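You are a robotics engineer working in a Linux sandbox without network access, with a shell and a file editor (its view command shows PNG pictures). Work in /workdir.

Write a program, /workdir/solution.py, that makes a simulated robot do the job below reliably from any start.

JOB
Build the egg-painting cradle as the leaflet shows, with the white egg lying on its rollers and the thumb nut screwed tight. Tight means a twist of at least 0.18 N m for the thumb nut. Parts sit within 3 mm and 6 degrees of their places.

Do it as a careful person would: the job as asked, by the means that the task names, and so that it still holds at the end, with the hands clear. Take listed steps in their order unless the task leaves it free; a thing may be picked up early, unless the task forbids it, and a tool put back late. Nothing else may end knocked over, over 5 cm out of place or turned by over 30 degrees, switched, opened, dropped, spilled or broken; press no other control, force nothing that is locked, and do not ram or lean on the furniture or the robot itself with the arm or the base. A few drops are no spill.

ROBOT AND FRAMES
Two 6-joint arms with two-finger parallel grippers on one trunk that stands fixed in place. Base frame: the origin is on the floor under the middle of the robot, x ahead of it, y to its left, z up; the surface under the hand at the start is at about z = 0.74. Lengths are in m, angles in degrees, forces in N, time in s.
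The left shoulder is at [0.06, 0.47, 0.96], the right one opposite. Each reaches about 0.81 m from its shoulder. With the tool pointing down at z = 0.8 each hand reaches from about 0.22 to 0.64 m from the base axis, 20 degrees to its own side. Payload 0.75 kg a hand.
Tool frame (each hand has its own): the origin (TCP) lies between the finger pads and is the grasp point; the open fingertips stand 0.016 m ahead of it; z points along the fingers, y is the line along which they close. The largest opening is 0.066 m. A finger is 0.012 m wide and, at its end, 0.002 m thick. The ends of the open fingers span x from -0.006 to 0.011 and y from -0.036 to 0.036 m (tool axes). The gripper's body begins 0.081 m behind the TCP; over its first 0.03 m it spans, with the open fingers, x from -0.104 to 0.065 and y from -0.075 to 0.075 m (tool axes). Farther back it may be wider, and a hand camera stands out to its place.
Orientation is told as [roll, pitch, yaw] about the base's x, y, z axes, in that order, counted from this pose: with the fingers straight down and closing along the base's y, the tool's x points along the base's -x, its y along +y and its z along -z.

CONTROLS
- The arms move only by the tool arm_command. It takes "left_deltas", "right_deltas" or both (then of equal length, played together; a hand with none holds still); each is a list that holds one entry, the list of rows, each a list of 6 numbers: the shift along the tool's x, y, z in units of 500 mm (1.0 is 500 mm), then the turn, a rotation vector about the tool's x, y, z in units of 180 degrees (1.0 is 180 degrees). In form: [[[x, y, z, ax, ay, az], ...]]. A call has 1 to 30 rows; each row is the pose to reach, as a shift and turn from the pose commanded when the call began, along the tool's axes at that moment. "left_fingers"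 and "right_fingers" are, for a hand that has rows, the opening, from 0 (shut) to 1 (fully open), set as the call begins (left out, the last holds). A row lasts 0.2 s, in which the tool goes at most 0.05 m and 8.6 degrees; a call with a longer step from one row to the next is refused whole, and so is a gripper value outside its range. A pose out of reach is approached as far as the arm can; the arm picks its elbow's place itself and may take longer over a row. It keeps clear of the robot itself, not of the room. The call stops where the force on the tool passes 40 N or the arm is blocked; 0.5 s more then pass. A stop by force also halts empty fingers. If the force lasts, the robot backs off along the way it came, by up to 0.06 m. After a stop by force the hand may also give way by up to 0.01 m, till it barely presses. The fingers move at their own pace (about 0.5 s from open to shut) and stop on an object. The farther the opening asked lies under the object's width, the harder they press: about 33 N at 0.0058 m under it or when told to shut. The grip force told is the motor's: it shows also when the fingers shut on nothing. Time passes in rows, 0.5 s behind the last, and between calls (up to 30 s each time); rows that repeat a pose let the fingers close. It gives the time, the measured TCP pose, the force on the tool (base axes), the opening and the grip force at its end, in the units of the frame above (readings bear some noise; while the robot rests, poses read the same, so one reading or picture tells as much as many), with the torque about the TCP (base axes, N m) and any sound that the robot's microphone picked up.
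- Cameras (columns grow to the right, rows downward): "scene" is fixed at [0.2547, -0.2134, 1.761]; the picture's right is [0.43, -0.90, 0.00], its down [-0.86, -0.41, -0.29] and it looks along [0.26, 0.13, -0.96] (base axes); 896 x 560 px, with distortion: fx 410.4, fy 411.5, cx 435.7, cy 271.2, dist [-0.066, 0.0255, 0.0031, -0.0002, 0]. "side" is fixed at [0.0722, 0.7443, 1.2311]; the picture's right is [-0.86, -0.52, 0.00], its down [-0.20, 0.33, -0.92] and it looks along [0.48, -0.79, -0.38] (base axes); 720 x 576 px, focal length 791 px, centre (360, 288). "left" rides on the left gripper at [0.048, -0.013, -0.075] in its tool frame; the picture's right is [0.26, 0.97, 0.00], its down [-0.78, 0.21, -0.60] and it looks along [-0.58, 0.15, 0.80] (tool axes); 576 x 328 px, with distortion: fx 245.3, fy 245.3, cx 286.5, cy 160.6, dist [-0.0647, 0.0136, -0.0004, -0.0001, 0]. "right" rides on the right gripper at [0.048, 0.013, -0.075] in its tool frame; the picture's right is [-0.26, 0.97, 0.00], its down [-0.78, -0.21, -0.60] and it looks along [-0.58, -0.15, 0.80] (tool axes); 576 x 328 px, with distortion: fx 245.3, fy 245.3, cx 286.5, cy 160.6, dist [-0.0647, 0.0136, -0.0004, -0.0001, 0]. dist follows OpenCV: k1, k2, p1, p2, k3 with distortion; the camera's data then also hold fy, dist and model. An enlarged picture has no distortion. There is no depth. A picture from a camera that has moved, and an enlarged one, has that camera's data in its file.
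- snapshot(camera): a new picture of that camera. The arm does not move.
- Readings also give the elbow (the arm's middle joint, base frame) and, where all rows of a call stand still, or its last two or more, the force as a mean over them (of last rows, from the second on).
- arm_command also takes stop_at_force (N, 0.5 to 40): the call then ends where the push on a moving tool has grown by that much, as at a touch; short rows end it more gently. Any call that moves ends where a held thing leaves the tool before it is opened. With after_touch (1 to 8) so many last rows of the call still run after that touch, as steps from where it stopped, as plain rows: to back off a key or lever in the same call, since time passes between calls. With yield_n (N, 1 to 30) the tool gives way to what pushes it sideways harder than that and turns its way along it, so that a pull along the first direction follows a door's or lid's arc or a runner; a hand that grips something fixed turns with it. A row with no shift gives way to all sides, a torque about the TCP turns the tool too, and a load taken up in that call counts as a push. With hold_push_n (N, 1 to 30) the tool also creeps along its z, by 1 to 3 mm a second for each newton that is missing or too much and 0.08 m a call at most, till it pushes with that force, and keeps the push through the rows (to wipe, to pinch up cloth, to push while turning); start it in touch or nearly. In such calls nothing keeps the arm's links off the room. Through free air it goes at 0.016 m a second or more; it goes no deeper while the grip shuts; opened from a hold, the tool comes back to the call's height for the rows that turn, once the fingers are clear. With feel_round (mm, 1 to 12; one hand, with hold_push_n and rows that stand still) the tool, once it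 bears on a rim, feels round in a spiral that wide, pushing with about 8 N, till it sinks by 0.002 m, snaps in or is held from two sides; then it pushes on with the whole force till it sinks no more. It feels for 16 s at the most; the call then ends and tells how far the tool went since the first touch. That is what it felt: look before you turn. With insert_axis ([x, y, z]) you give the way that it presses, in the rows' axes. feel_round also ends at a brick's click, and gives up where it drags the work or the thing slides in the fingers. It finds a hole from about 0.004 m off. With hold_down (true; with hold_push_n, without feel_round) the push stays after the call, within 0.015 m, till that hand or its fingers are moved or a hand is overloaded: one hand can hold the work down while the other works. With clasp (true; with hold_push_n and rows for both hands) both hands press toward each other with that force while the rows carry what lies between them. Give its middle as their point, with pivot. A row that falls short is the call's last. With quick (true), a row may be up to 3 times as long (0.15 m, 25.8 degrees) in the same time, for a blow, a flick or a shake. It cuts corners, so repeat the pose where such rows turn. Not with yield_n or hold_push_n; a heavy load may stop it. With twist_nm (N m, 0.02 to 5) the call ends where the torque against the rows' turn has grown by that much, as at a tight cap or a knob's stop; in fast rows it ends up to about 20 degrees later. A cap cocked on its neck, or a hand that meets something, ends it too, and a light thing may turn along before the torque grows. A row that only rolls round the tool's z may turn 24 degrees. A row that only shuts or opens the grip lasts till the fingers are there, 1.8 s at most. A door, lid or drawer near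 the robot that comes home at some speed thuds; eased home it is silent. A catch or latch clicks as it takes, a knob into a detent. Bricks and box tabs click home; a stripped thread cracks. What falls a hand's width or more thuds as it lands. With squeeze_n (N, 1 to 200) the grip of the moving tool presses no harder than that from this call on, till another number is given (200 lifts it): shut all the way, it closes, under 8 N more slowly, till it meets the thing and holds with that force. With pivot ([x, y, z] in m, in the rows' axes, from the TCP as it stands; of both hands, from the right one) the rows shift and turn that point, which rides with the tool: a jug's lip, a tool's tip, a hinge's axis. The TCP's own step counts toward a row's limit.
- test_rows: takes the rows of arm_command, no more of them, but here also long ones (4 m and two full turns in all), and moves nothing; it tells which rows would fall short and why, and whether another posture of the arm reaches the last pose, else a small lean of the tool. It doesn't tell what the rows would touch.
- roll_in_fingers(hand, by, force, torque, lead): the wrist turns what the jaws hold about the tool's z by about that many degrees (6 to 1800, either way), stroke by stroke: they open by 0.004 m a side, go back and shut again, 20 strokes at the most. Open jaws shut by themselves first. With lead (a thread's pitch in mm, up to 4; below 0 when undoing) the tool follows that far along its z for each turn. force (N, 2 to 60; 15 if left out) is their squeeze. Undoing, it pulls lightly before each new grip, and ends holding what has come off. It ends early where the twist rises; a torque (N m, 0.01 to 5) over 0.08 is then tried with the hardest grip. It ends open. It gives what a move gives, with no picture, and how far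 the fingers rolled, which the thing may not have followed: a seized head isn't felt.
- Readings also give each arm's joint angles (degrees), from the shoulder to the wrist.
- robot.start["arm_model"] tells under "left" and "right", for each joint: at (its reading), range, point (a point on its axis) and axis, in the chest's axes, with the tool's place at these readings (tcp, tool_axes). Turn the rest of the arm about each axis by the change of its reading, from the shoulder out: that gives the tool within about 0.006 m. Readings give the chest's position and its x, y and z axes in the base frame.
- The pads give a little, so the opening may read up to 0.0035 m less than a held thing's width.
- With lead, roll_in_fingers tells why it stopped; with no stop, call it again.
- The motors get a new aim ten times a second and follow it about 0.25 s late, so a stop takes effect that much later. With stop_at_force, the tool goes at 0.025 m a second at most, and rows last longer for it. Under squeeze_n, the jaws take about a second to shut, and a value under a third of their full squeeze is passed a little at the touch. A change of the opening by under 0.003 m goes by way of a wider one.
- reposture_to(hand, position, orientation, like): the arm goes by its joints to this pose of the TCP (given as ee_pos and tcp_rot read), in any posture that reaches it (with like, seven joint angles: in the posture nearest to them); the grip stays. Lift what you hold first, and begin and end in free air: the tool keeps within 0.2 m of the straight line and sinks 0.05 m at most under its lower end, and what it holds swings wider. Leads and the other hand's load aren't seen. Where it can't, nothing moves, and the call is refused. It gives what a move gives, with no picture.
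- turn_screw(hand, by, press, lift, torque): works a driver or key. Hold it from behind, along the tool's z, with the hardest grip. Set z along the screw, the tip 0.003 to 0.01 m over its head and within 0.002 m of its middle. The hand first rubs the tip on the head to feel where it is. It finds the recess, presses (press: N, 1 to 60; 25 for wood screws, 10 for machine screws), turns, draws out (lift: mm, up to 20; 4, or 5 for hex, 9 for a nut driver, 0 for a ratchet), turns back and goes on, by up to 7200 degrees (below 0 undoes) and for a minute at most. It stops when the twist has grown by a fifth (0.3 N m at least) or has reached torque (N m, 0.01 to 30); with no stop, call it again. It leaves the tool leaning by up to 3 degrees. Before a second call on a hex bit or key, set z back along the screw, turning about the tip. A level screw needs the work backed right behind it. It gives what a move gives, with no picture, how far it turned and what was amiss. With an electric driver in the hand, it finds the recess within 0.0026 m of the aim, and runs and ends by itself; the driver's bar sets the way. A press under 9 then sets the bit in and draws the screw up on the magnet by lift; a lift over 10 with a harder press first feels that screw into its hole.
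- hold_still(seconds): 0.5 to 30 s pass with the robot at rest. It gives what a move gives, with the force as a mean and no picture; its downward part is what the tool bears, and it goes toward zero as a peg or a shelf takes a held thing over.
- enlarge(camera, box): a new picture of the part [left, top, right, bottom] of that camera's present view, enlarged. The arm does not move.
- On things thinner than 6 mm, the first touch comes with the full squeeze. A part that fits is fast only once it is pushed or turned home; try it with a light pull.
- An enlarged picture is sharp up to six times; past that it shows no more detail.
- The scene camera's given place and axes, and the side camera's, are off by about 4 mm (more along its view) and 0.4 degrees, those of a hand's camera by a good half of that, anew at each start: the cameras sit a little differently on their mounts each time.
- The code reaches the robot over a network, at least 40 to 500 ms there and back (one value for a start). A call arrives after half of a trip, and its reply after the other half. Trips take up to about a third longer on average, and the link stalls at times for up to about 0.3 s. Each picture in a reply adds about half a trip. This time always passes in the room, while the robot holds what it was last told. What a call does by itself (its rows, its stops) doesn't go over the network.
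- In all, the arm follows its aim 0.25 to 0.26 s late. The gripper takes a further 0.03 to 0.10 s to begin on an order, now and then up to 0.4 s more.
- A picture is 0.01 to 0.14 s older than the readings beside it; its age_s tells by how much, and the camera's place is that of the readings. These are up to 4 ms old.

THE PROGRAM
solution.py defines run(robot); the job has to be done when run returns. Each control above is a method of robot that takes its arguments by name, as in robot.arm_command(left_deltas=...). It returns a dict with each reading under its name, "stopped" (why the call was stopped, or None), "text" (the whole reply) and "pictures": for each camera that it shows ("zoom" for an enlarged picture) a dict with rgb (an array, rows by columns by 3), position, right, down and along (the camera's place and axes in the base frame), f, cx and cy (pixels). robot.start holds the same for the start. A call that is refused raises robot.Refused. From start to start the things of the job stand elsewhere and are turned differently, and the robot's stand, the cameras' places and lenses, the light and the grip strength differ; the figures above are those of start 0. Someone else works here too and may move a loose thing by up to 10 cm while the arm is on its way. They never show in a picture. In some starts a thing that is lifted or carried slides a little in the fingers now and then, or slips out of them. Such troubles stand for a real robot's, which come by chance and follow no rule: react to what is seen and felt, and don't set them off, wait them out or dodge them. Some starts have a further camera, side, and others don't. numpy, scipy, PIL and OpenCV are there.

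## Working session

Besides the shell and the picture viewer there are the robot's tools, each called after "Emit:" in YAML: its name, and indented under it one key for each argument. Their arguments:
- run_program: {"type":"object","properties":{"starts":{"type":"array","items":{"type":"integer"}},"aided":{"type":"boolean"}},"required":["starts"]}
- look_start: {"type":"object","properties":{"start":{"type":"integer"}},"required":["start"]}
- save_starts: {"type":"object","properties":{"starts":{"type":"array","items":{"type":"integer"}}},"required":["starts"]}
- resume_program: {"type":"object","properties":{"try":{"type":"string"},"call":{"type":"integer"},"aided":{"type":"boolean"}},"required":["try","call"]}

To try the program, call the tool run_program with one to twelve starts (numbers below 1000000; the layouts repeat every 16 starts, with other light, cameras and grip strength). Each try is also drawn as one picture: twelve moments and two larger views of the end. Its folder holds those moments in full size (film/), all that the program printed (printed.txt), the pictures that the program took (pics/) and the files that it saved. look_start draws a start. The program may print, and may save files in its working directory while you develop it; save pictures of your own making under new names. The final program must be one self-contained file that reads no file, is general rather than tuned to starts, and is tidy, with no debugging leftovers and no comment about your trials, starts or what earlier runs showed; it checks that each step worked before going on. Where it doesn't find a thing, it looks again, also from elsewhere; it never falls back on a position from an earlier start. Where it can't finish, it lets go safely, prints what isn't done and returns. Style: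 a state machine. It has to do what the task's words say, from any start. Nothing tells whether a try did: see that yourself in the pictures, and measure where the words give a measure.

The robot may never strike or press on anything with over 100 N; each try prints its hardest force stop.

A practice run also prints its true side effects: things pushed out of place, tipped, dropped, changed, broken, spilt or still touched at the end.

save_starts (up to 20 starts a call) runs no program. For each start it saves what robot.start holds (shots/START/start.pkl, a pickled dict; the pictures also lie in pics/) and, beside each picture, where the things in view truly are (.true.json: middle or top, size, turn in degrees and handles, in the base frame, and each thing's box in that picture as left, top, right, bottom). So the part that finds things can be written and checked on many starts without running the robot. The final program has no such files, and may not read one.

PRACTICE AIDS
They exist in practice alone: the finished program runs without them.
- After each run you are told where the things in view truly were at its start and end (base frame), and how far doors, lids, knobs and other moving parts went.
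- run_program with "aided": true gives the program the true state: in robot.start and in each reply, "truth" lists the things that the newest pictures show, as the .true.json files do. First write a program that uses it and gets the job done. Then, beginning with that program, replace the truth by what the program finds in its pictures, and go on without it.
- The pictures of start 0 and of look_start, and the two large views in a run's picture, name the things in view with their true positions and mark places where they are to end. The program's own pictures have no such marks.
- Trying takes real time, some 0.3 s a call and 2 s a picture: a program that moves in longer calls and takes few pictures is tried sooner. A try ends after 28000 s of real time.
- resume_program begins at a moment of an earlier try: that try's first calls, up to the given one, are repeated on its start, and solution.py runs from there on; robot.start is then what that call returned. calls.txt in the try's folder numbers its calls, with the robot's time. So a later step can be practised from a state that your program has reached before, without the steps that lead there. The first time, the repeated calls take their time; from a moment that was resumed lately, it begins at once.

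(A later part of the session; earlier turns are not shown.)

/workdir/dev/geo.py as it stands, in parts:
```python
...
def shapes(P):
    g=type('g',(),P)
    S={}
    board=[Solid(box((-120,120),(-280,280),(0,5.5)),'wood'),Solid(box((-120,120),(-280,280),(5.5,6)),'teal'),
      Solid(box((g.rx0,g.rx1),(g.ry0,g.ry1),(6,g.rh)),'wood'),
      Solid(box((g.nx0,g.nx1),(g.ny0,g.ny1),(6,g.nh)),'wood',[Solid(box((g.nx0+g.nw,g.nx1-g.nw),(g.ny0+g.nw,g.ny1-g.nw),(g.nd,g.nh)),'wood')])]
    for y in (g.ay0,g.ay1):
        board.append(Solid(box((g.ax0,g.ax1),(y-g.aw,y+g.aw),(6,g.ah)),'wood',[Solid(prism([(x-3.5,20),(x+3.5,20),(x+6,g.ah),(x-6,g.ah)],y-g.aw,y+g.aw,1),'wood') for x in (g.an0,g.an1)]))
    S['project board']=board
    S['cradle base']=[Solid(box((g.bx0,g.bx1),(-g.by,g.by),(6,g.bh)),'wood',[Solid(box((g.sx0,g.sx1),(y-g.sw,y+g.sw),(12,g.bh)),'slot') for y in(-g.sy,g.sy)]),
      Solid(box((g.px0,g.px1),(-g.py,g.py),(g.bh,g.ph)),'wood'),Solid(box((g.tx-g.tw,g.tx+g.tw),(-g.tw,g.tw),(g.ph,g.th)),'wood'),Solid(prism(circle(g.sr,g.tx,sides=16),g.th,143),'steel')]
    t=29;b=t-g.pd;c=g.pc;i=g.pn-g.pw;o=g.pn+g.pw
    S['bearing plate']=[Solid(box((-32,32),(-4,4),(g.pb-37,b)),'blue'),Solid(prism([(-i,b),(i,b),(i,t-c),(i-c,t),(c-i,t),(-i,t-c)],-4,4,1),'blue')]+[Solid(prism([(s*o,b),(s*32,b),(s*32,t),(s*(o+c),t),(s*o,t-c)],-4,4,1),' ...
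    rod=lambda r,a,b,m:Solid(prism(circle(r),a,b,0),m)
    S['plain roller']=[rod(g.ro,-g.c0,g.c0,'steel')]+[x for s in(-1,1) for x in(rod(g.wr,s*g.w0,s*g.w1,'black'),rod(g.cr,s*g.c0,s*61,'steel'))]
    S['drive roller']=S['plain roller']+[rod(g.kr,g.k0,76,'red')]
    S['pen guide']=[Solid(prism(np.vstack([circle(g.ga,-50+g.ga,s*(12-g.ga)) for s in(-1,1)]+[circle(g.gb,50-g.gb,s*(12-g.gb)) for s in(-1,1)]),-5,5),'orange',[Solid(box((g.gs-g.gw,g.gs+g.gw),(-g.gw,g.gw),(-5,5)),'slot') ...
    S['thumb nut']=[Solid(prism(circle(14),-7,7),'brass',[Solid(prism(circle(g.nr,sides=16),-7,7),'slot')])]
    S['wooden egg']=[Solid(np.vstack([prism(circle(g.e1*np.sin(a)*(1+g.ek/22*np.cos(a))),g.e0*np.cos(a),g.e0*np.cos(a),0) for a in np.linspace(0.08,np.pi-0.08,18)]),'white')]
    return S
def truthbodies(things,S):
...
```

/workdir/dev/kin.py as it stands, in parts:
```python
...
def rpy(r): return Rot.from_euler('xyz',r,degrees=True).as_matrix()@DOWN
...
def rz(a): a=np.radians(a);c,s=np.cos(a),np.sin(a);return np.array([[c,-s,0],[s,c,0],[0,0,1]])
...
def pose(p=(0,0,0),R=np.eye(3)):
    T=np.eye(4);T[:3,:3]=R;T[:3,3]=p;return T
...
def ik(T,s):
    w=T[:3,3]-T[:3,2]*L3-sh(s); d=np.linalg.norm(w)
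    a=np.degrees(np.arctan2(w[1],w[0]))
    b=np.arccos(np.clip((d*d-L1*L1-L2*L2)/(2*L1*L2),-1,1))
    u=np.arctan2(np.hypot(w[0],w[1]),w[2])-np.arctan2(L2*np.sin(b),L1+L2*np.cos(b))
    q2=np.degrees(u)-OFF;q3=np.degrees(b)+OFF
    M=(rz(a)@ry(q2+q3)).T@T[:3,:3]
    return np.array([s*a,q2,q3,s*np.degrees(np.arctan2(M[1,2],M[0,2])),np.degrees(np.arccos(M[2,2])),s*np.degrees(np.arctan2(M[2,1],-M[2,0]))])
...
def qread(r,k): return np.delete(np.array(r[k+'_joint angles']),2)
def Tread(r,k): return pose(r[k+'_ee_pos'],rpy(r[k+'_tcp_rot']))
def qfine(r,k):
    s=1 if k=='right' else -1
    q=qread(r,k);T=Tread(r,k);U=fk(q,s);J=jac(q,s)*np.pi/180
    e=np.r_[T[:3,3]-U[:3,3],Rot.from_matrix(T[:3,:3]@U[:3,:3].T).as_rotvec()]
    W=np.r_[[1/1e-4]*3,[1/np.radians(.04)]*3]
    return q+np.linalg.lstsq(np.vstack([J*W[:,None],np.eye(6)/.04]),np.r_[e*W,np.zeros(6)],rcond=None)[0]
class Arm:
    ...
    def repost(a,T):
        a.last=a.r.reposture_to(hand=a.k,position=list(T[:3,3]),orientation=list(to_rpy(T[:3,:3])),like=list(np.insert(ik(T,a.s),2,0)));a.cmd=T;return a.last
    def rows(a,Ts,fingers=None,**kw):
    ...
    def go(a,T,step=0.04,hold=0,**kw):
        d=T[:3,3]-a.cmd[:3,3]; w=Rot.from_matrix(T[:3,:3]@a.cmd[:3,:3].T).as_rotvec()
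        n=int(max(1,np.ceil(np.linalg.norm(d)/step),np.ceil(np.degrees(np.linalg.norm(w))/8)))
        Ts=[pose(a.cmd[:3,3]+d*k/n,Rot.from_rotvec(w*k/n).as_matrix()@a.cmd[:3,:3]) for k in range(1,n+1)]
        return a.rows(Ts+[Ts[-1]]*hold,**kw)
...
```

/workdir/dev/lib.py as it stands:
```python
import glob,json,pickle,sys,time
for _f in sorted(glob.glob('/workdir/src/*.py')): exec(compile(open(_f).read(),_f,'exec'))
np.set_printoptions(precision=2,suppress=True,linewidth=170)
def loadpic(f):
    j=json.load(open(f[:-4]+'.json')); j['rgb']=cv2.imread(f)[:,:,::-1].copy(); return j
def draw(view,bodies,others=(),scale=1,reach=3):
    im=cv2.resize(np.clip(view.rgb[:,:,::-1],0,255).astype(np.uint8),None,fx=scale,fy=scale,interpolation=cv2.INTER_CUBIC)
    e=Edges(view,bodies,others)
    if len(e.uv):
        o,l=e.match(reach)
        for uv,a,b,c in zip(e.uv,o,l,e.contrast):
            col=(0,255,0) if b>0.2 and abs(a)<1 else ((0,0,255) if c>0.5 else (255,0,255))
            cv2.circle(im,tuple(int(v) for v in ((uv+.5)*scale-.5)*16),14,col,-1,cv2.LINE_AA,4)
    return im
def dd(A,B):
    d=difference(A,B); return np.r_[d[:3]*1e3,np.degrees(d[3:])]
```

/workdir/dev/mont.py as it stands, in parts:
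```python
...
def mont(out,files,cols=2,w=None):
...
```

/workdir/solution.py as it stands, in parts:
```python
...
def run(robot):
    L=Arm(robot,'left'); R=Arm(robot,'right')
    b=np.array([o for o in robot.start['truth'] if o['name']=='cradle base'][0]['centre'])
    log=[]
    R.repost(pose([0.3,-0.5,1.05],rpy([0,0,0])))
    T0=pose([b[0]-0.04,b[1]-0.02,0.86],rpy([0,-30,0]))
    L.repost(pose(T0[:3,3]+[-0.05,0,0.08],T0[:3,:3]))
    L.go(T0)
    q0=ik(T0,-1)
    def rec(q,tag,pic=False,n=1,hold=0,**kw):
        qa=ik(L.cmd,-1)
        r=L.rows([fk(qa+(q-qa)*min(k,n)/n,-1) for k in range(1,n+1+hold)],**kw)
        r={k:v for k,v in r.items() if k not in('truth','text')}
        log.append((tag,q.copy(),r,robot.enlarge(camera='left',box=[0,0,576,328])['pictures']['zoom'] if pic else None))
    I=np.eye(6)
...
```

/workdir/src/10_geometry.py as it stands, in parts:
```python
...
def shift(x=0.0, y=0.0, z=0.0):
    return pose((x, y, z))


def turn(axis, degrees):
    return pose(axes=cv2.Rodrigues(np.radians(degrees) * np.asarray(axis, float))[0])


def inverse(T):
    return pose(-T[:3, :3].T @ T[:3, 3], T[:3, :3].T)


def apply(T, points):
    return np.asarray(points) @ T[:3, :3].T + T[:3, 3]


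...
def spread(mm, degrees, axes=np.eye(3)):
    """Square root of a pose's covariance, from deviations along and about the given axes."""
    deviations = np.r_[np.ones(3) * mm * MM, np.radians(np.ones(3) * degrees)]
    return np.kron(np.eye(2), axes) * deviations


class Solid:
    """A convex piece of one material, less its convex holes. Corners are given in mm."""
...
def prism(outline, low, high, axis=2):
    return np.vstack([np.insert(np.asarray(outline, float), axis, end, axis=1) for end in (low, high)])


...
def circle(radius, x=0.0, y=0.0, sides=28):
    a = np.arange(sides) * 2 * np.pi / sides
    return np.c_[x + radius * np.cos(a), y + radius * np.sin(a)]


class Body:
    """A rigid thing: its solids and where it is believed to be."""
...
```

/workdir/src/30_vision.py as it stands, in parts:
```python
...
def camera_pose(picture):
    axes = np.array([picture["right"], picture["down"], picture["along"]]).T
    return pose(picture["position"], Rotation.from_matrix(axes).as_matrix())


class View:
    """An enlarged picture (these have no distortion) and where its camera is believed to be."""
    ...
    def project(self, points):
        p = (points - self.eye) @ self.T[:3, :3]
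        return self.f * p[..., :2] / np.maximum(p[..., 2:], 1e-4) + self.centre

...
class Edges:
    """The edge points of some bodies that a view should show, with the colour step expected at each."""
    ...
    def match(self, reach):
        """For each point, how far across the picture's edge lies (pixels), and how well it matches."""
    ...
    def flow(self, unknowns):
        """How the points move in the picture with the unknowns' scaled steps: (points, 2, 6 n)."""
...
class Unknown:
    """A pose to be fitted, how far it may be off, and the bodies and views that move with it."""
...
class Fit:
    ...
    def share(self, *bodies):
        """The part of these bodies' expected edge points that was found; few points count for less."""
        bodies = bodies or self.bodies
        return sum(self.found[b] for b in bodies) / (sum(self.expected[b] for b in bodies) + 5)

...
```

View /tmp/m.png

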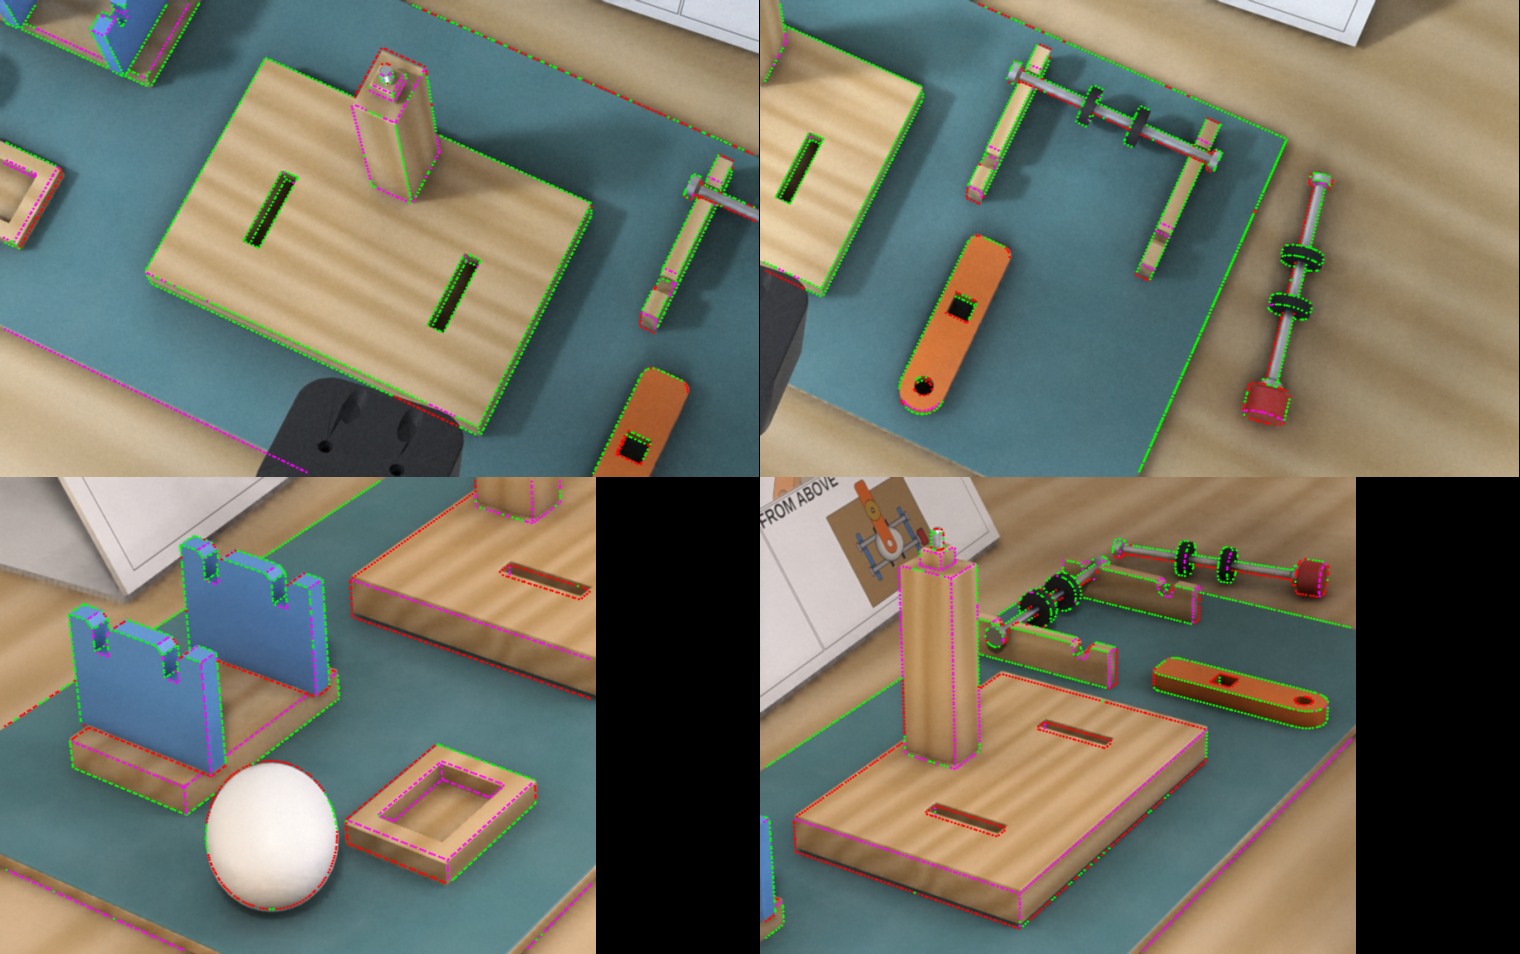

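```bash
cd /workdir; cat dev/kin.py > solution.py; cat >> solution.py <<'E'
def run(robot):
    L=Arm(robot,'left'); R=Arm(robot,'right')
    log=[]
    park=lambda a:a.repost(pose([0.3,-0.55*a.s,1.05],rpy([0,0,0])))
    park(L);park(R)
    th=robot.snapshot(camera='scene')['truth']
    b=np.array([o for o in th if o['name']=='cradle base'][0]['centre'])+[0.0075,0,0];b[2]=0.74
    for cam in('scene','side'):
        p=robot.start['pictures'][cam]
        pts=[(b+[0,0,0.06],0.1),(b+[0.03,0,0.13],0.03),(b+[0,0.19,0.03],0.09),(b+[0.05,0.185,0.04],0.04),(b+[0,-0.19,0.02],0.11)]+[(np.array(o['centre']),0.05) for o in th if o['name'] in('wooden egg','thumb nut','drive roller','pen guide')]
        for P,r in pts:
            d=P-p['position'];z=d@p['along'];u=p['cx']+p['f']*(d@p['right'])/z;v=p['cy']+p['f']*(d@p['down'])/z;h=max(r*p['f']/z,40);w=h*p['rgb'].shape[1]/p['rgb'].shape[0]
            try: log.append((cam,None,robot.enlarge(camera=cam,box=[int(max(0,u-w)),int(max(0,v-h)),int(u+w),int(v+h)])['pictures']['zoom']))
            except robot.Refused as e: print(e)
    rng=np.random.default_rng(1)
    for a in(L,R):
        for i in range(36):
            while 1:
                az=rng.uniform(-60,60)+35*a.s; tilt=rng.uniform(0,50); roll=rng.uniform(-50,50) if i<24 else rng.uniform(-170,170)
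                Rm=rz(az)@rpy([0,-tilt,0])@rz(roll)
                look=Rm@np.array([-0.3,0,0.95]); h=rng.uniform(0.19,0.25)
                if look[2]>-0.5: continue
                p=b+[rng.uniform(-.08,.03),rng.uniform(-.1,.2)*-a.s,0]+look/look[2]*h
                T=pose(p,Rm);q=ik(T,a.s)
                if 25<q[2]<140 and abs(q[5])<165 and 20<q[4]<118 and p[0]<b[0]+0.02 and p[0]>0.2 and (i==0 or abs(q[5]-ik(a.cmd,a.s)[5])<100): break
            try: r=a.repost(T)
            except robot.Refused as e: print(e);continue
            if i%6==5: r=a.go(T,fingers=[0.7,0.45,0.2,0,1,1][i//6],hold=3)
            log.append((a.k,{k:v for k,v in r.items() if k not in('truth','text')},robot.enlarge(camera=a.k,box=[0,0,576,328])['pictures']['zoom'],T))
            if i%6==5: a.go(T,fingers=1)
        park(a)
    pickle.dump((th,log),open('log.pkl','wb'))
E
```

```text
(no output)
```

Emit:
run_program:
  starts: [8,5,2]
  aided: true

```text
start 8: the program crashed; ended at 6 s after 3 calls; force stops 0; side effects: none; picture: runs/007_start8/film.png
truly, at the start (base frame, m): bearing plate middle [0.54, 0.195, 0.777], turned -90.0 degrees; bearing plate middle [0.54, 0.135, 0.777], turned -90.0 degrees; plain roller middle [0.575, -0.21, 0.763], turned -90.0 degrees; drive roller middle [0.523, -0.218, 0.763], turned -90.0 degrees; wooden egg middle [0.605, 0.252, 0.768], turned 163.0 degrees; pen guide middle [0.435, -0.18, 0.751], turned -90.0 degrees; thumb nut middle [0.625, -0.344, 0.747], turned -176.0 degrees; cradle base middle [0.483, -0.02, 0.815], turned -90.0 degrees; project board middle [0.49, -0.02, 0.754], turned -90.0 degrees
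truly, at the end (base frame, m): bearing plate middle [0.54, 0.195, 0.777], turned -90.0 degrees; bearing plate middle [0.54, 0.135, 0.777], turned -90.0 degrees; plain roller middle [0.575, -0.21, 0.763], turned -90.0 degrees; drive roller middle [0.523, -0.218, 0.763], turned -90.0 degrees; wooden egg middle [0.605, 0.252, 0.768], turned 163.0 degrees; pen guide middle [0.435, -0.18, 0.751], turned -90.0 degrees; thumb nut middle [0.625, -0.344, 0.747], turned -176.0 degrees; egg-shaped soap middle [0.42, 0.64, 0.749], turned -170.0 degrees
Traceback (most recent call last):
  File "solution.py", line 69, in run
    b=np.array([o for o in th if o['name']=='cradle base'][0]['centre'])+[0.0075,0,0];b[2]=0.74
               ~~~~~~~~~~~~~~~~~~~~~~~~~~~~~~~~~~~~~~~~~~~^^^
IndexError: list index out of range

start 5: the program crashed; ended at 5 s after 3 calls; force stops 0; side effects: none; picture: runs/007_start5/film.png
truly, at the start (base frame, m): bearing plate middle [0.54, 0.145, 0.777], turned -90.0 degrees; bearing plate middle [0.54, 0.085, 0.777], turned -90.0 degrees; plain roller middle [0.465, -0.338, 0.757], turned 120.0 degrees; drive roller middle [0.59, -0.363, 0.751], turned 16.0 degrees; wooden egg middle [0.577, 0.191, 0.768], turned 167.0 degrees; pen guide middle [0.435, -0.23, 0.751], turned -90.0 degrees; thumb nut middle [0.383, -0.323, 0.753], turned -20.0 degrees; cradle base middle [0.483, -0.07, 0.815], turned -90.0 degrees; project board middle [0.49, -0.07, 0.754], turned -90.0 degrees
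truly, at the end (base frame, m): bearing plate middle [0.54, 0.145, 0.777], turned -90.0 degrees; bearing plate middle [0.54, 0.085, 0.777], turned -90.0 degrees; plain roller middle [0.465, -0.338, 0.757], turned 120.0 degrees; drive roller middle [0.59, -0.363, 0.751], turned 16.0 degrees; wooden egg middle [0.577, 0.191, 0.768], turned 167.0 degrees; pen guide middle [0.435, -0.23, 0.751], turned -90.0 degrees; thumb nut middle [0.383, -0.323, 0.753], turned -20.0 degrees; egg-shaped soap middle [0.42, 0.59, 0.749], turned -170.0 degrees
Traceback (most recent call last):
  File "solution.py", line 69, in run
    b=np.array([o for o in th if o['name']=='cradle base'][0]['centre'])+[0.0075,0,0];b[2]=0.74
               ~~~~~~~~~~~~~~~~~~~~~~~~~~~~~~~~~~~~~~~~~~~^^^
IndexError: list index out of range

start 2: the program crashed; ended at 6 s after 3 calls; force stops 0; side effects: none; picture: runs/007_start2/film.png
truly, at the start (base frame, m): bearing plate middle [0.54, 0.245, 0.777], turned -90.0 degrees; bearing plate middle [0.54, 0.185, 0.777], turned -90.0 degrees; plain roller middle [0.467, -0.272, 0.751], turned -169.0 degrees; drive roller middle [0.523, -0.168, 0.763], turned -90.0 degrees; wooden egg middle [0.498, 0.307, 0.768], turned -178.0 degrees; pen guide middle [0.435, -0.13, 0.751], turned -90.0 degrees; thumb nut middle [0.376, -0.184, 0.753], turned -122.0 degrees; cradle base middle [0.482, 0.03, 0.815], turned -90.0 degrees; project board middle [0.49, 0.03, 0.754], turned -90.0 degrees; egg cradle leaflet middle [0.742, -0.043, 0.873], turned -95.0 degrees
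truly, at the end (base frame, m): bearing plate middle [0.54, 0.245, 0.777], turned -90.0 degrees; bearing plate middle [0.54, 0.185, 0.777], turned -90.0 degrees; plain roller middle [0.467, -0.272, 0.751], turned -169.0 degrees; drive roller middle [0.523, -0.168, 0.763], turned -90.0 degrees; wooden egg middle [0.498, 0.307, 0.768], turned -178.0 degrees; pen guide middle [0.435, -0.13, 0.751], turned -90.0 degrees; thumb nut middle [0.376, -0.184, 0.753], turned -122.0 degrees; egg-shaped soap middle [0.42, 0.69, 0.749], turned -170.0 degrees
Traceback (most recent call last):
  File "solution.py", line 69, in run
    b=np.array([o for o in th if o['name']=='cradle base'][0]['centre'])+[0.0075,0,0];b[2]=0.74
               ~~~~~~~~~~~~~~~~~~~~~~~~~~~~~~~~~~~~~~~~~~~^^^
IndexError: list index out of range
```

```bash
cd /workdir; sed -i "s/th=robot.snapshot(camera='scene')\['truth'\]/th=robot.start['truth']/" solution.py
```

```text
(no output)
```

Emit:
run_program:
  starts: [8,5,2]
  aided: true

```text
start 8: the program ran to its end; ended at 233 s after 190 calls; force stops 0; side effects: none; picture: runs/008_start8/film.png
truly, at the start (base frame, m): bearing plate middle [0.54, 0.195, 0.777], turned -90.0 degrees; bearing plate middle [0.54, 0.135, 0.777], turned -90.0 degrees; plain roller middle [0.575, -0.21, 0.763], turned -90.0 degrees; drive roller middle [0.523, -0.218, 0.763], turned -90.0 degrees; wooden egg middle [0.605, 0.252, 0.768], turned 163.0 degrees; pen guide middle [0.435, -0.18, 0.751], turned -90.0 degrees; thumb nut middle [0.625, -0.344, 0.747], turned -176.0 degrees; cradle base middle [0.483, -0.02, 0.815], turned -90.0 degrees; project board middle [0.49, -0.02, 0.754], turned -90.0 degrees
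truly, at the end (base frame, m): bearing plate middle [0.54, 0.195, 0.777], turned -90.0 degrees; bearing plate middle [0.54, 0.135, 0.777], turned -90.0 degrees; plain roller middle [0.575, -0.21, 0.763], turned -90.0 degrees; drive roller middle [0.523, -0.218, 0.763], turned -90.0 degrees; wooden egg middle [0.605, 0.252, 0.768], turned 163.0 degrees; pen guide middle [0.435, -0.18, 0.751], turned -90.0 degrees; thumb nut middle [0.625, -0.344, 0.747], turned -176.0 degrees; egg-shaped soap middle [0.42, 0.64, 0.749], turned -170.0 degrees

start 5: the program ran to its end; ended at 194 s after 190 calls; force stops 0; side effects: none; picture: runs/008_start5/film.png
truly, at the start (base frame, m): bearing plate middle [0.54, 0.145, 0.777], turned -90.0 degrees; bearing plate middle [0.54, 0.085, 0.777], turned -90.0 degrees; plain roller middle [0.465, -0.338, 0.757], turned 120.0 degrees; drive roller middle [0.59, -0.363, 0.751], turned 16.0 degrees; wooden egg middle [0.577, 0.191, 0.768], turned 167.0 degrees; pen guide middle [0.435, -0.23, 0.751], turned -90.0 degrees; thumb nut middle [0.383, -0.323, 0.753], turned -20.0 degrees; cradle base middle [0.483, -0.07, 0.815], turned -90.0 degrees; project board middle [0.49, -0.07, 0.754], turned -90.0 degrees
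truly, at the end (base frame, m): bearing plate middle [0.54, 0.145, 0.777], turned -90.0 degrees; bearing plate middle [0.54, 0.085, 0.777], turned -90.0 degrees; plain roller middle [0.465, -0.338, 0.757], turned 120.0 degrees; drive roller middle [0.59, -0.363, 0.751], turned 16.0 degrees; wooden egg middle [0.577, 0.191, 0.768], turned 167.0 degrees; pen guide middle [0.435, -0.23, 0.751], turned -90.0 degrees; thumb nut middle [0.383, -0.323, 0.753], turned -20.0 degrees; egg-shaped soap middle [0.42, 0.59, 0.749], turned -170.0 degrees

start 2: the program ran to its end; ended at 280 s after 190 calls; force stops 0; side effects: none; picture: runs/008_start2/film.png
truly, at the start (base frame, m): bearing plate middle [0.54, 0.245, 0.777], turned -90.0 degrees; bearing plate middle [0.54, 0.185, 0.777], turned -90.0 degrees; plain roller middle [0.467, -0.272, 0.751], turned -169.0 degrees; drive roller middle [0.523, -0.168, 0.763], turned -90.0 degrees; wooden egg middle [0.498, 0.307, 0.768], turned -178.0 degrees; pen guide middle [0.435, -0.13, 0.751], turned -90.0 degrees; thumb nut middle [0.376, -0.184, 0.753], turned -122.0 degrees; cradle base middle [0.482, 0.03, 0.815], turned -90.0 degrees; project board middle [0.49, 0.03, 0.754], turned -90.0 degrees; egg cradle leaflet middle [0.742, -0.043, 0.873], turned -95.0 degrees
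truly, at the end (base frame, m): bearing plate middle [0.54, 0.245, 0.777], turned -90.0 degrees; bearing plate middle [0.54, 0.185, 0.777], turned -90.0 degrees; plain roller middle [0.467, -0.272, 0.751], turned -169.0 degrees; drive roller middle [0.523, -0.168, 0.763], turned -90.0 degrees; wooden egg middle [0.498, 0.307, 0.768], turned -178.0 degrees; pen guide middle [0.435, -0.13, 0.751], turned -90.0 degrees; thumb nut middle [0.376, -0.184, 0.753], turned -122.0 degrees; egg-shaped soap middle [0.42, 0.69, 0.749], turned -170.0 degrees
```

```bash
cd /workdir; sed -i 's/(0,5.5)/(0,5.995)/; s/(5.5,6)/(5.995,6)/' dev/geo.py; cat > dev/ba.py <<'E'
from lib import *
from scipy.spatial import cKDTree
def allpts(solids): return np.vstack([s.points for x in solids for s in [x,*x.holes]])
def bundle(P,shapes,sets,free,reaches=(5,4,3,2,2),prior=3.0):
    """sets: (views, unknowns, bodies, others)"""
    for reach in reaches:
        S=shapes(P); base={n:allpts(s) for n,s in S.items()}; D={n:np.zeros((len(base[n]),3,len(free))) for n in S}
        for k,key in enumerate(free):
            S2=shapes({**P,key:P[key]+0.002})
            for n in S:
                q=allpts(S2[n])
                if q.shape==base[n].shape and np.abs(q-base[n]).max()<2e-5: D[n][:,:,k]=(q-base[n])/0.002
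                else:
                    d,i=cKDTree(q).query(base[n]); D[n][:,:,k]=(q[i]-base[n])/0.002*(d<2e-5)[:,None]
        tree={n:cKDTree(base[n]) for n in S}
        H=np.eye(len(free))/prior**2; g=np.zeros(len(free))
        for V,U,B,O in sets:
            for b in B: b.solids=S.get(b.name,b.solids)
            for u in U: u.start=u.T
            Fit(V,U,B,O,search=False)
            Js=[];Jp=[];r=[];w=[]
            for v in V:
                e=Edges(v,B,O)
                if not len(e.uv): continue
                o,l=e.match(reach); Js.append(np.einsum('pc,pcx->px',e.across,e.flow(U)))
                jp=np.zeros((len(o),len(free)))
                for k,b in enumerate(B):
                    m=e.owner==k
                    if m.any() and b.name in S:
                        i=tree[b.name].query(apply(inverse(b.T),e.points[m]))[1]
                        gr=np.stack([((v.project(e.points[m]+1e-6*b.T[:3,a])-e.uv[m])*e.across[m]).sum(1)/1e-6 for a in range(3)],1)
                        jp[m]=np.einsum('pa,pak->pk',gr,D[b.name][i])
                Jp.append(jp);r.append(o);w.append(l/(1+(o/(reach*.6))**2)**2)
            Js,Jp,r,w=map(np.concatenate,(Js,Jp,r,w))
            A=np.linalg.inv(Js.T*w@Js+np.eye(Js.shape[1]));C=Jp.T*w@Js
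            H+=Jp.T*w@Jp-C@A@C.T; g+=Jp.T@(w*r)-C@A@(Js.T@(w*r))
        st=np.linalg.solve(H,g)
        for k,key in enumerate(free): P[key]+=st[k]
    sd=np.sqrt(np.diag(np.linalg.inv(H)))
    print(' '.join(f'{k}={P[k]:.2f}'+(f'(±{s:.1f})' if s>.1 else '') for k,s in zip(free,sd)))
    return P
E
cat > /tmp/a.py <<'E'
import sys; sys.path.insert(0,'/workdir/dev')
from geo import *; from mont import mont; from ba import bundle
P.update(bh=22,px0=18,px1=46,nh=14,ph=125,th=133,sw=4.2,ga=11.5)
S=shapes(P);sets=[]
def mk(th,pics):
    B=truthbodies(th,S);U=[];VV=[]
    for ps in pics:
        V=[View(p,camera_pose(p)) for p in ps];u=Unknown(V[0].T,spread(5,0.5),V);f=Fit(V,[u],B);U.append(u);VV+=V
    for b in B:
        if b.name!='project board': U.append(Unknown(b.T,spread(np.array([1,1,.01]),np.array([.01,.01,1])) if b.name in('cradle base','pen guide','thumb nut','bearing plate') else spread(1,1),[b]))
    sets.append((VV,U,B,[]))
for s in(8,5,2):
    th,log=pickle.load(open(f'/workdir/runs/008_start{s}/log.pkl','rb'))
    mk(th,[[l[2] for l in log if l[0]==c] for c in('scene','side')])
mk(json.load(open('/workdir/shots/0/pics/000_scene.true.json'))['things'],[[loadpic(f'/workdir/runs/001_start0/pics/{n:03d}_zoom.png') for n in ns] for ns in([12,13,14,15],[16,17,18])])
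bundle(P,shapes,sets,list(P),reaches=(6,5,4,3,2,2))
pickle.dump(P,open('/tmp/P.pkl','wb'))
V,U,B,_=sets[0]
mont('/tmp/m.png',[draw(V[i],B) for i in(10,12,15,17)],2,720)
E
time python3 /tmp/a.py
```

```text
bx0=-69.96(±0.5) bx1=54.85(±0.5) by=89.96 bh=25.92 sx0=-35.42(±0.5) sx1=5.31(±0.5) sy=50.04 sw=4.32 px0=17.33(±0.5) px1=46.87(±0.5) py=10.86 ph=125.45 tx=32.31(±0.5) tw=6.09 th=134.37 sr=2.89 rx0=22.12 rx1=78.18 ry0=140.97 ry1=228.84 rh=19.30 nx0=-82.08 nx1=-37.99 ny0=157.06 ny1=213.07 nh=15.35 nw=8.09 nd=6.65 ax0=15.05 ax1=103.09 ay0=-140.37 ay1=-240.44 aw=4.04 ah=28.21 an0=33.26 an1=85.31 pn=17.02 pw=3.27 pd=11.97 pc=2.32 pb=19.21 ro=2.93 w0=10.97 w1=17.03 wr=11.01 c0=56.95 cr=6.01 k0=61.25 kr=10.65 gs=9.94 gw=6.20 go=-37.10 gr=5.12 ga=10.76 gb=5.01 nr=3.35 e0=29.12 e1=22.11 ek=-1.71
real	1m41.735s
user	2m25.460s
sys	0m2.190s
```

View /tmp/m.png

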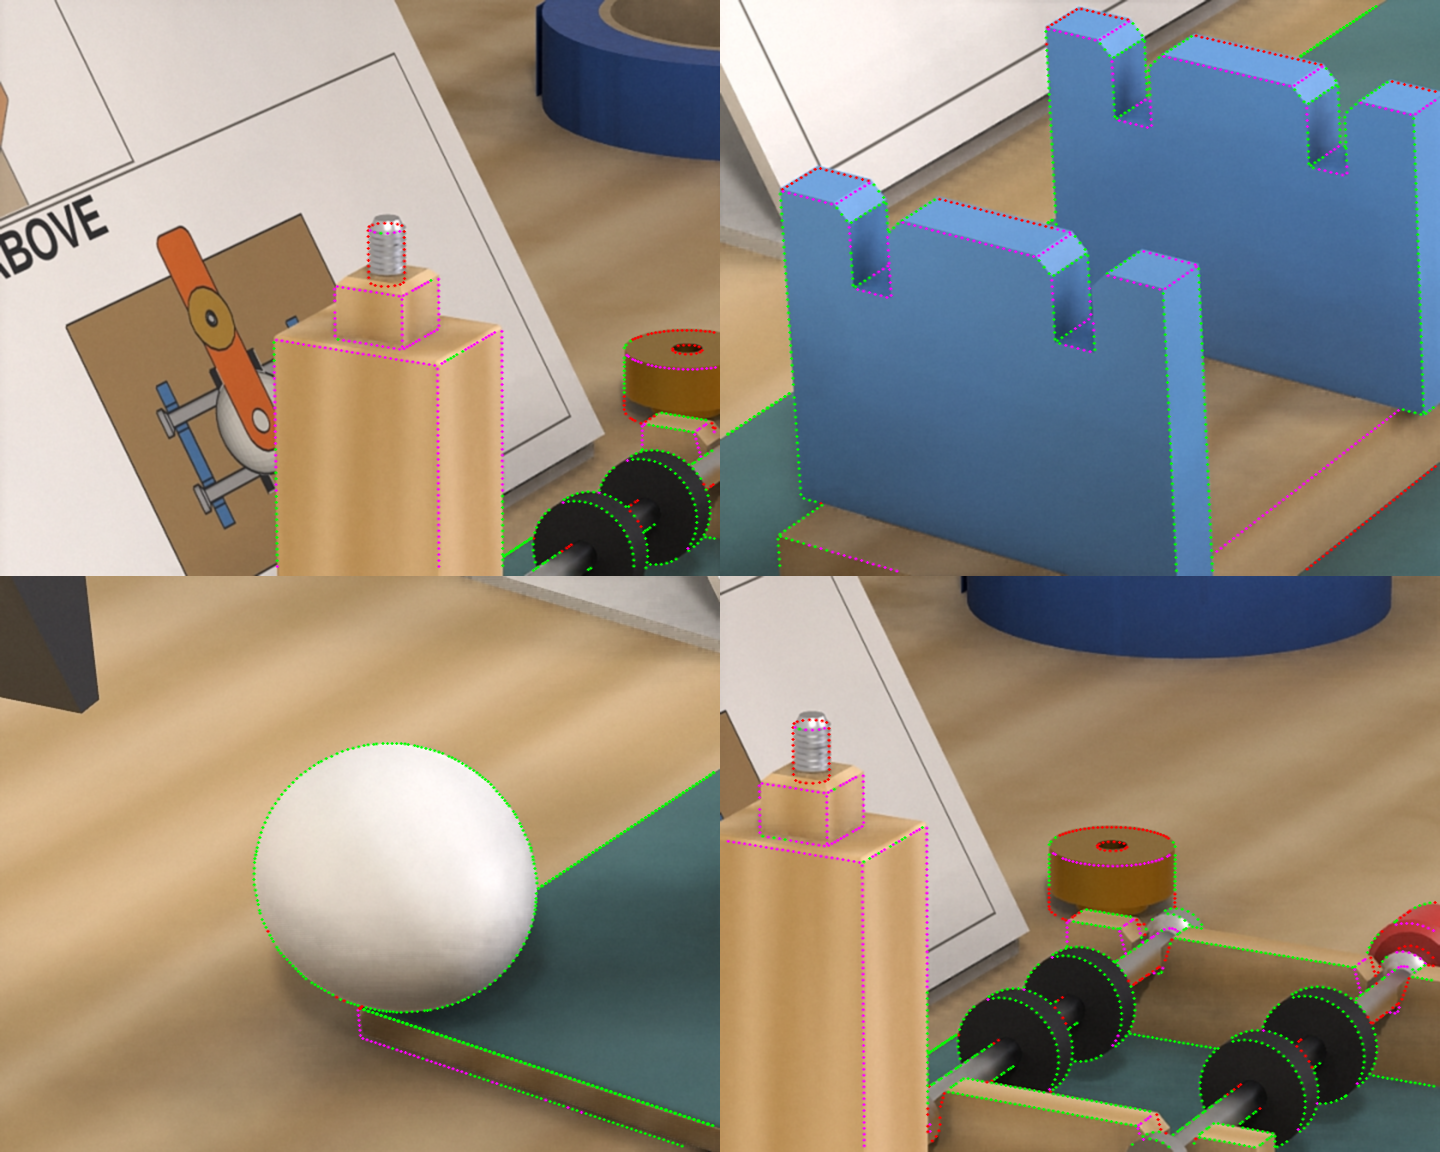

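```bash
cd /workdir; cat > src/20_shapes.py <<'E'
# ---------------------------------------------------------------- the kit's shapes (mm)
# Board and base: origin on the table, x from the slots toward the post, z up.
# Loose parts: origin in their middle, x along their length.

BOARD_TOP, BASE_TOP, POST_TOP, STUD_TOP = 6, 26, 126, 144
SLOT_X, SLOT_Y, POST_X, NOTCH_X = -15, 50, 32, 17
PLATE_SHOULDER, PLATE_TOP, NOTCH_FLOOR = -17, 29, 17
GUIDE_HOLE_X = 10


def rod(radius, start, end, material):
    return Solid(prism(circle(radius), start, end, axis=0), material)


def board_shape():
    rails = [Solid(box((15, 103), (y - 4, y + 4), (BOARD_TOP, 28)), "wood",
                   [Solid(prism([(x - 3, 20), (x + 3, 20), (x + 6, 28), (x - 6, 28)], y - 4, y + 4, axis=1), "wood")
                    for x in (33, 85)]) for y in (-140, -240)]
    return [Solid(box((-120, 120), (-280, 280), (0, BOARD_TOP - 0.005)), "wood"),
            Solid(box((-120, 120), (-280, 280), (BOARD_TOP - 0.005, BOARD_TOP)), "teal"),
            Solid(box((22, 78), (141, 229), (BOARD_TOP, 19.5)), "wood"),
            Solid(box((-82, -38), (157, 213), (BOARD_TOP, 15.5)), "wood",
                  [Solid(box((-74, -46), (165, 205), (7, 15.5)), "wood")])] + rails


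def base_shape():
    slots = [Solid(box((SLOT_X - 20.35, SLOT_X + 20.35), (y - 4.33, y + 4.33), (12, BASE_TOP)), "slot")
             for y in (-SLOT_Y, SLOT_Y)]
    tenon = np.vstack([box((-6, 6), (-6, 6), (POST_TOP, 134.5)), box((-5, 5), (-5, 5), (135.5,))]) + POST_X * X
    stud = np.vstack([prism(circle(3, sides=16), 135.5, 143), prism(circle(2, sides=16), 143, STUD_TOP)]) + POST_X * X
    return [Solid(box((-70, 55), (-90, 90), (BOARD_TOP, BASE_TOP)), "wood", slots),
            Solid(box((POST_X - 15, POST_X + 15), (-11, 11), (BASE_TOP, POST_TOP)), "wood"),
            Solid(tenon, "wood"), Solid(stud, "steel")]


def plate_shape():
    outlines = [[(-32, PLATE_SHOULDER), (32, PLATE_SHOULDER), (32, NOTCH_FLOOR), (-32, NOTCH_FLOOR)],
                [(s * x, z) for s in (-1, 1) for x, z in ((13.7, NOTCH_FLOOR), (13.7, 26.6), (11.3, PLATE_TOP))]]
    outlines += [[(s * x, z) for x, z in ((20.3, NOTCH_FLOOR), (32, NOTCH_FLOOR), (32, PLATE_TOP),
                                          (22.7, PLATE_TOP), (20.3, 26.6))] for s in (-1, 1)]
    return ([Solid(prism(outline, -4, 4, axis=1), "blue") for outline in outlines]
            + [Solid(box((-20, 20), (-4, 4), (-29, PLATE_SHOULDER)), "wood")])


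def roller_shape(knob):
    solids = [rod(3, -57, 57, "steel")]
    for s in (-1, 1):
        solids += [rod(11, 11 * s, 17 * s, "black"), rod(6, 57 * s, 61 * s, "steel")]
    if knob:
        solids.append(Solid(np.vstack([prism(circle(11), 63, 74, axis=0), prism(circle(9), 61, 76, axis=0)]), "red"))
    return solids


def egg_shape():
    angles = np.linspace(0.08, np.pi - 0.08, 18)
    return [Solid(np.vstack([np.insert(circle(np.sin(a) * (22 - 1.7 * np.cos(a))), 0, 29 * np.cos(a), axis=1)
                             for a in angles]), "white")]


def guide_shape():
    outline = np.vstack([circle(r, x, s * (12 - r)) for r, x in ((11, -39), (5, 45)) for s in (-1, 1)])
    square = box((-6.3, 6.3), (-6.3, 6.3), (-5, 5)) + GUIDE_HOLE_X * X
    return [Solid(prism(outline, -5, 5), "orange", [Solid(square, "slot"), Solid(prism(circle(5, -37), -5, 5), "slot")])]


def nut_shape():
    return [Solid(prism(circle(14), -3, 7), "brass", [Solid(prism(circle(3.3, sides=16), -3, 7), "slot")]),
            Solid(prism(circle(8), -7, -3), "brass")]
E
cat >> dev/lib.py <<'E'
SH={'project board':board_shape(),'cradle base':base_shape(),'bearing plate':plate_shape(),'plain roller':roller_shape(0),'drive roller':roller_shape(1),'wooden egg':egg_shape(),'pen guide':guide_shape(),'thumb nut':nut_shape()}
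def truthbodies(things,S=SH):
    B=[]
    for o in things:
        n=o['name']
        if n not in S: continue
        T=pose(o['centre'])@turn(Z,o['yaw']+(0 if 'roller' in n or 'egg' in n else 90))
        if n=='project board': T[2,3]=0.74
        if n=='cradle base': T=T@shift(0.0075);T[2,3]=0.74
        if n=='drive roller': T=T@shift(-0.0075)
        B.append(Body(n,S[n],T))
    return B
E
cat > /tmp/a.py <<'E'
import os; os.environ['OPENBLAS_NUM_THREADS']='1'
import sys; sys.path.insert(0,'/workdir/dev')
import kin
from lib import *; from mont import mont
out={}
for s in(8,5,2):
    th,log=pickle.load(open(f'/workdir/runs/008_start{s}/log.pkl','rb'));B=truthbodies(th)
    bd=[b for b in B if b.name=='project board'][0];[b for b in B if b.name=='cradle base'][0].T=bd.T.copy()
    ims=[];t=time.time()
    for l in log:
        if l[0] not in('left','right'): continue
        v=View(l[2],camera_pose(l[2]));T=kin.Tread(l[1],l[0])
        u=Unknown(T,spread(6,3),[v]);f=Fit([v],[u],B)
        out.setdefault((s,l[0]),[]).append((kin.qfine(l[1],l[0]),T,u.T,f.share(),sum(f.found.values()),l[1][l[0]+'_width'],kin.ik(l[3],1 if l[0]=='right' else -1)))
        if s==8 and l[0]=='left':
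            d=dd(u.T,T);print(kin.qread(l[1],l[0]).round(0),d,'tool',T[:3,:3].T@d[:3],T[:3,:3].T@d[3:],'%.2f'%f.share(),sum(f.found.values()))
            ims.append(draw(v,B))
    print(time.time()-t)
    if s==8: mont('/tmp/m.png',ims[:6],2)
pickle.dump(out,open('/tmp/fix.pkl','wb'))
E
time python3 /tmp/a.py
```

```text
[ 48.  28.  73.   4.  59. -43.] [-0.38  3.67 -0.51 -0.71  2.86  4.07] tool [ 3.65 -0.37 -0.64] [ 1.56  0.1  -4.77] 0.89 388
[ 40.  26.  81.  14.  60. -15.] [ 0.99  2.71  1.01 -0.54  2.9   4.07] tool [ 1.05  2.27 -1.77] [ 1.36  0.68 -4.78] 0.74 527
[66. 47. 32. -8. 90. 68.] [ 1.63  6.56 -2.69  0.21  2.15  3.54] tool [-1.54  6.75  2.25] [-1.01  1.72 -3.64] 0.50 320
[ 51.  51.  26.  -1. 102.  -3.] [ 0.47  3.46  2.5  -0.08  1.78  3.55] tool [ 2.43  2.47 -2.54] [ 1.38  1.04 -3.57] 0.77 591
[ 80.   9. 102. -26.  72.  94.] [ 2.21  8.41 -2.57  0.19  1.12  4.93] tool [-1.43  8.06  3.89] [-2.33  1.3  -4.3 ] 0.68 450
[ 81. -14. 136. -43.  50.  56.] [ 4.06  8.09 -2.96 -0.49  1.34  5.23] tool [5.42 7.05 3.41] [-1.23  2.3  -4.75] 0.52 306
[ 60.  14. 100. -23.  62.  73.] [ 1.09  8.   -2.23 -0.42  1.26  4.96] tool [-0.48  7.75  3.16] [-1.39  1.63 -4.66] 0.71 386
[ 56.  37.  61.  -2.  68. -13.] [ 0.51  4.2  -1.57 -0.27  2.43  4.09] tool [4.02 1.88 0.8 ] [ 1.33  0.99 -4.47] 0.88 427
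[ 38.  -4. 117.  11.  50.   8.] [ 0.43  2.96 -1.33 -1.03  2.66  4.25] tool [1.06 3.07 0.42] [ 0.86  0.96 -4.95] 0.59 302
[ 58.  17.  89. -16.  60.  12.] [ 0.66  5.25 -3.01 -0.65  1.96  4.65] tool [4.6  3.06 2.56] [ 0.61  1.71 -4.75] 0.70 402
[ 57.  47.  41.  -5.  84. -22.] [-0.42  3.79 -1.37 -0.12  2.06  3.91] tool [3.91 0.15 1.04] [ 1.68  0.76 -4.02] 0.88 420
[ 19.  -7. 133.  47.  36. -99.] [ 1.17 -0.67  3.26 -2.46  3.05  4.  ] tool [-2.44  1.63 -1.95] [ 0.28 -1.12 -5.48] 0.75 272
[  12.    0.  112.   26.   51. -106.] [-0.7  -0.47  2.87 -2.62  2.7   3.89] tool [-1.57  0.41 -2.51] [ 0.38 -1.57 -5.17] 0.88 346
[ 17.   7. 109.  27.  58. -54.] [ 0.05 -0.01  4.1  -1.46  2.64  4.23] tool [-1.49 -0.78 -3.74] [ 1.31 -0.75 -4.97] 0.64 295
[ 23.  -5. 131.  45.  32. -74.] [ 2.33  0.89  3.04 -2.41  3.12  3.91] tool [-2.07  2.5  -2.22] [ 0.74 -0.61 -5.48] 0.74 286
[ -32.  -22.  137.   42.   78. -102.] [ 3.92 -2.33  7.57 -3.38  1.37  3.47] tool [-8.17  1.08 -3.2 ] [ 0.12 -2.65 -4.27] 0.80 201
[ 26. -11. 137.  61.  34. -43.] [ 3.64  1.93  4.52 -2.2   3.45  3.38] tool [-4.91  0.65 -3.58] [ 0.93 -0.26 -5.22] 0.80 426
[ 37.  19.  87.  20.  62. -49.] [-0.71  1.73  1.73 -0.64  2.89  3.88] tool [ 1.1  -0.54 -2.23] [ 1.37 -0.47 -4.66] 0.72 390
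[ 41.   4. 108.  -5.  52. -14.] [-0.2   3.18 -1.52 -1.13  2.23  4.71] tool [3.09 1.38 0.98] [ 1.21  1.01 -5.1 ] 0.68 340
[ 43.  -5. 121.  -6.  52.  -5.] [-0.66  3.07 -1.59 -0.78  1.92  4.95] tool [3.07 1.26 1.16] [ 0.98  1.17 -5.15] 0.65 284
[ 37.  -2. 125.  40.  36. -47.] [ 1.58  1.74  2.43 -1.15  3.55  3.81] tool [-0.99  1.65 -2.77] [ 0.9  -0.06 -5.25] 0.81 480
[  7.   0. 109.  28.  63. -71.] [ 0.17 -1.    4.31 -2.32  2.51  3.85] tool [-2.79 -0.45 -3.41] [ 1.19 -1.38 -4.81] 0.74 306
[ 39.  13. 101.  28.  48. -36.] [ 1.26  1.73  1.78 -0.77  3.29  3.91] tool [-0.1   1.51 -2.34] [ 1.13  0.   -5.04] 0.82 427
[47. 15. 98. 12. 52. 12.] [ 1.5   3.72  0.13 -0.27  2.93  4.33] tool [ 0.3   3.83 -1.16] [ 0.63  1.31 -5.03] 0.41 282
[ 38.  30.  71.   4.  75. -32.] [-0.63  1.97  0.52 -0.53  2.14  4.29] tool [ 2.02  0.09 -0.7 ] [ 1.82  0.13 -4.46] 0.75 539
[ 61.  14.  96. -17.  52.  67.] [ 2.36  7.37 -2.54 -0.4   2.23  4.77] tool [-1.18  7.81  1.96] [-1.29  1.47 -4.9 ] 0.75 579
[ 57. -19. 134. -13.  43.  36.] [ 1.12  5.01 -3.06 -0.55  2.39  4.82] tool [2.52 5.06 1.96] [-0.55  1.6  -5.14] 0.69 451
[52. 20. 86. 11. 54. 14.] [ 2.15  4.06 -0.47 -0.2   3.22  4.04] tool [ 0.27  4.52 -0.89] [ 0.52  1.36 -4.96] 0.64 400
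[ 26.   1. 112.  20.  56. -38.] [-0.31  0.01  1.34 -1.33  2.68  4.26] tool [-0.25 -0.44 -1.28] [ 1.4  -0.21 -5.01] 0.62 230
[ 17.   0. 114.  17.  58. -76.] [-1.55 -0.42  2.59 -1.73  2.37  4.33] tool [-1.02 -1.45 -2.48] [ 1.16 -1.27 -4.94] 0.91 492
[54. 14. 94.  9. 51. 17.] [ 1.34  4.04 -1.04 -0.06  3.05  4.16] tool [ 1.15  4.21 -0.36] [ 0.29  1.38 -4.97] 0.66 470
[ 78.   2. 110. -27.  49.  94.] [ 4.32  9.44 -3.82 -0.01  2.37  4.69] tool [-3.25 10.32  2.29] [-2.08  0.83 -4.76] 0.74 484
[ 55.  25.  82. -22.  63. 142.] [-0.06  9.48 -2.51 -0.88  1.88  4.6 ] tool [-9.02  2.86  2.58] [-2.17 -0.58 -4.52] 0.83 303
[ 73.  20.  86. -21.  66.  95.] [ 2.63  8.55 -3.62  0.06  1.79  4.67] tool [-3.5   8.13  3.85] [-2.07  1.02 -4.44] 0.73 510
[53. 52. 30.  9. 83. 94.] [ 1.68  7.09 -1.09  0.15  3.06  3.18] tool [-5.89  4.28 -1.14] [-1.46  1.27 -3.97] 0.73 557
[ 77.  40.  53. -26.  80.  97.] [ 3.5   8.98 -4.61 -0.18  1.76  4.19] tool [-3.68  8.43  5.44] [-2.11  1.09 -3.88] 0.72 496
13.10521674156189
12.155731678009033
12.222817182540894
real	0m38.272s
user	0m38.220s
sys	0m1.700s
```

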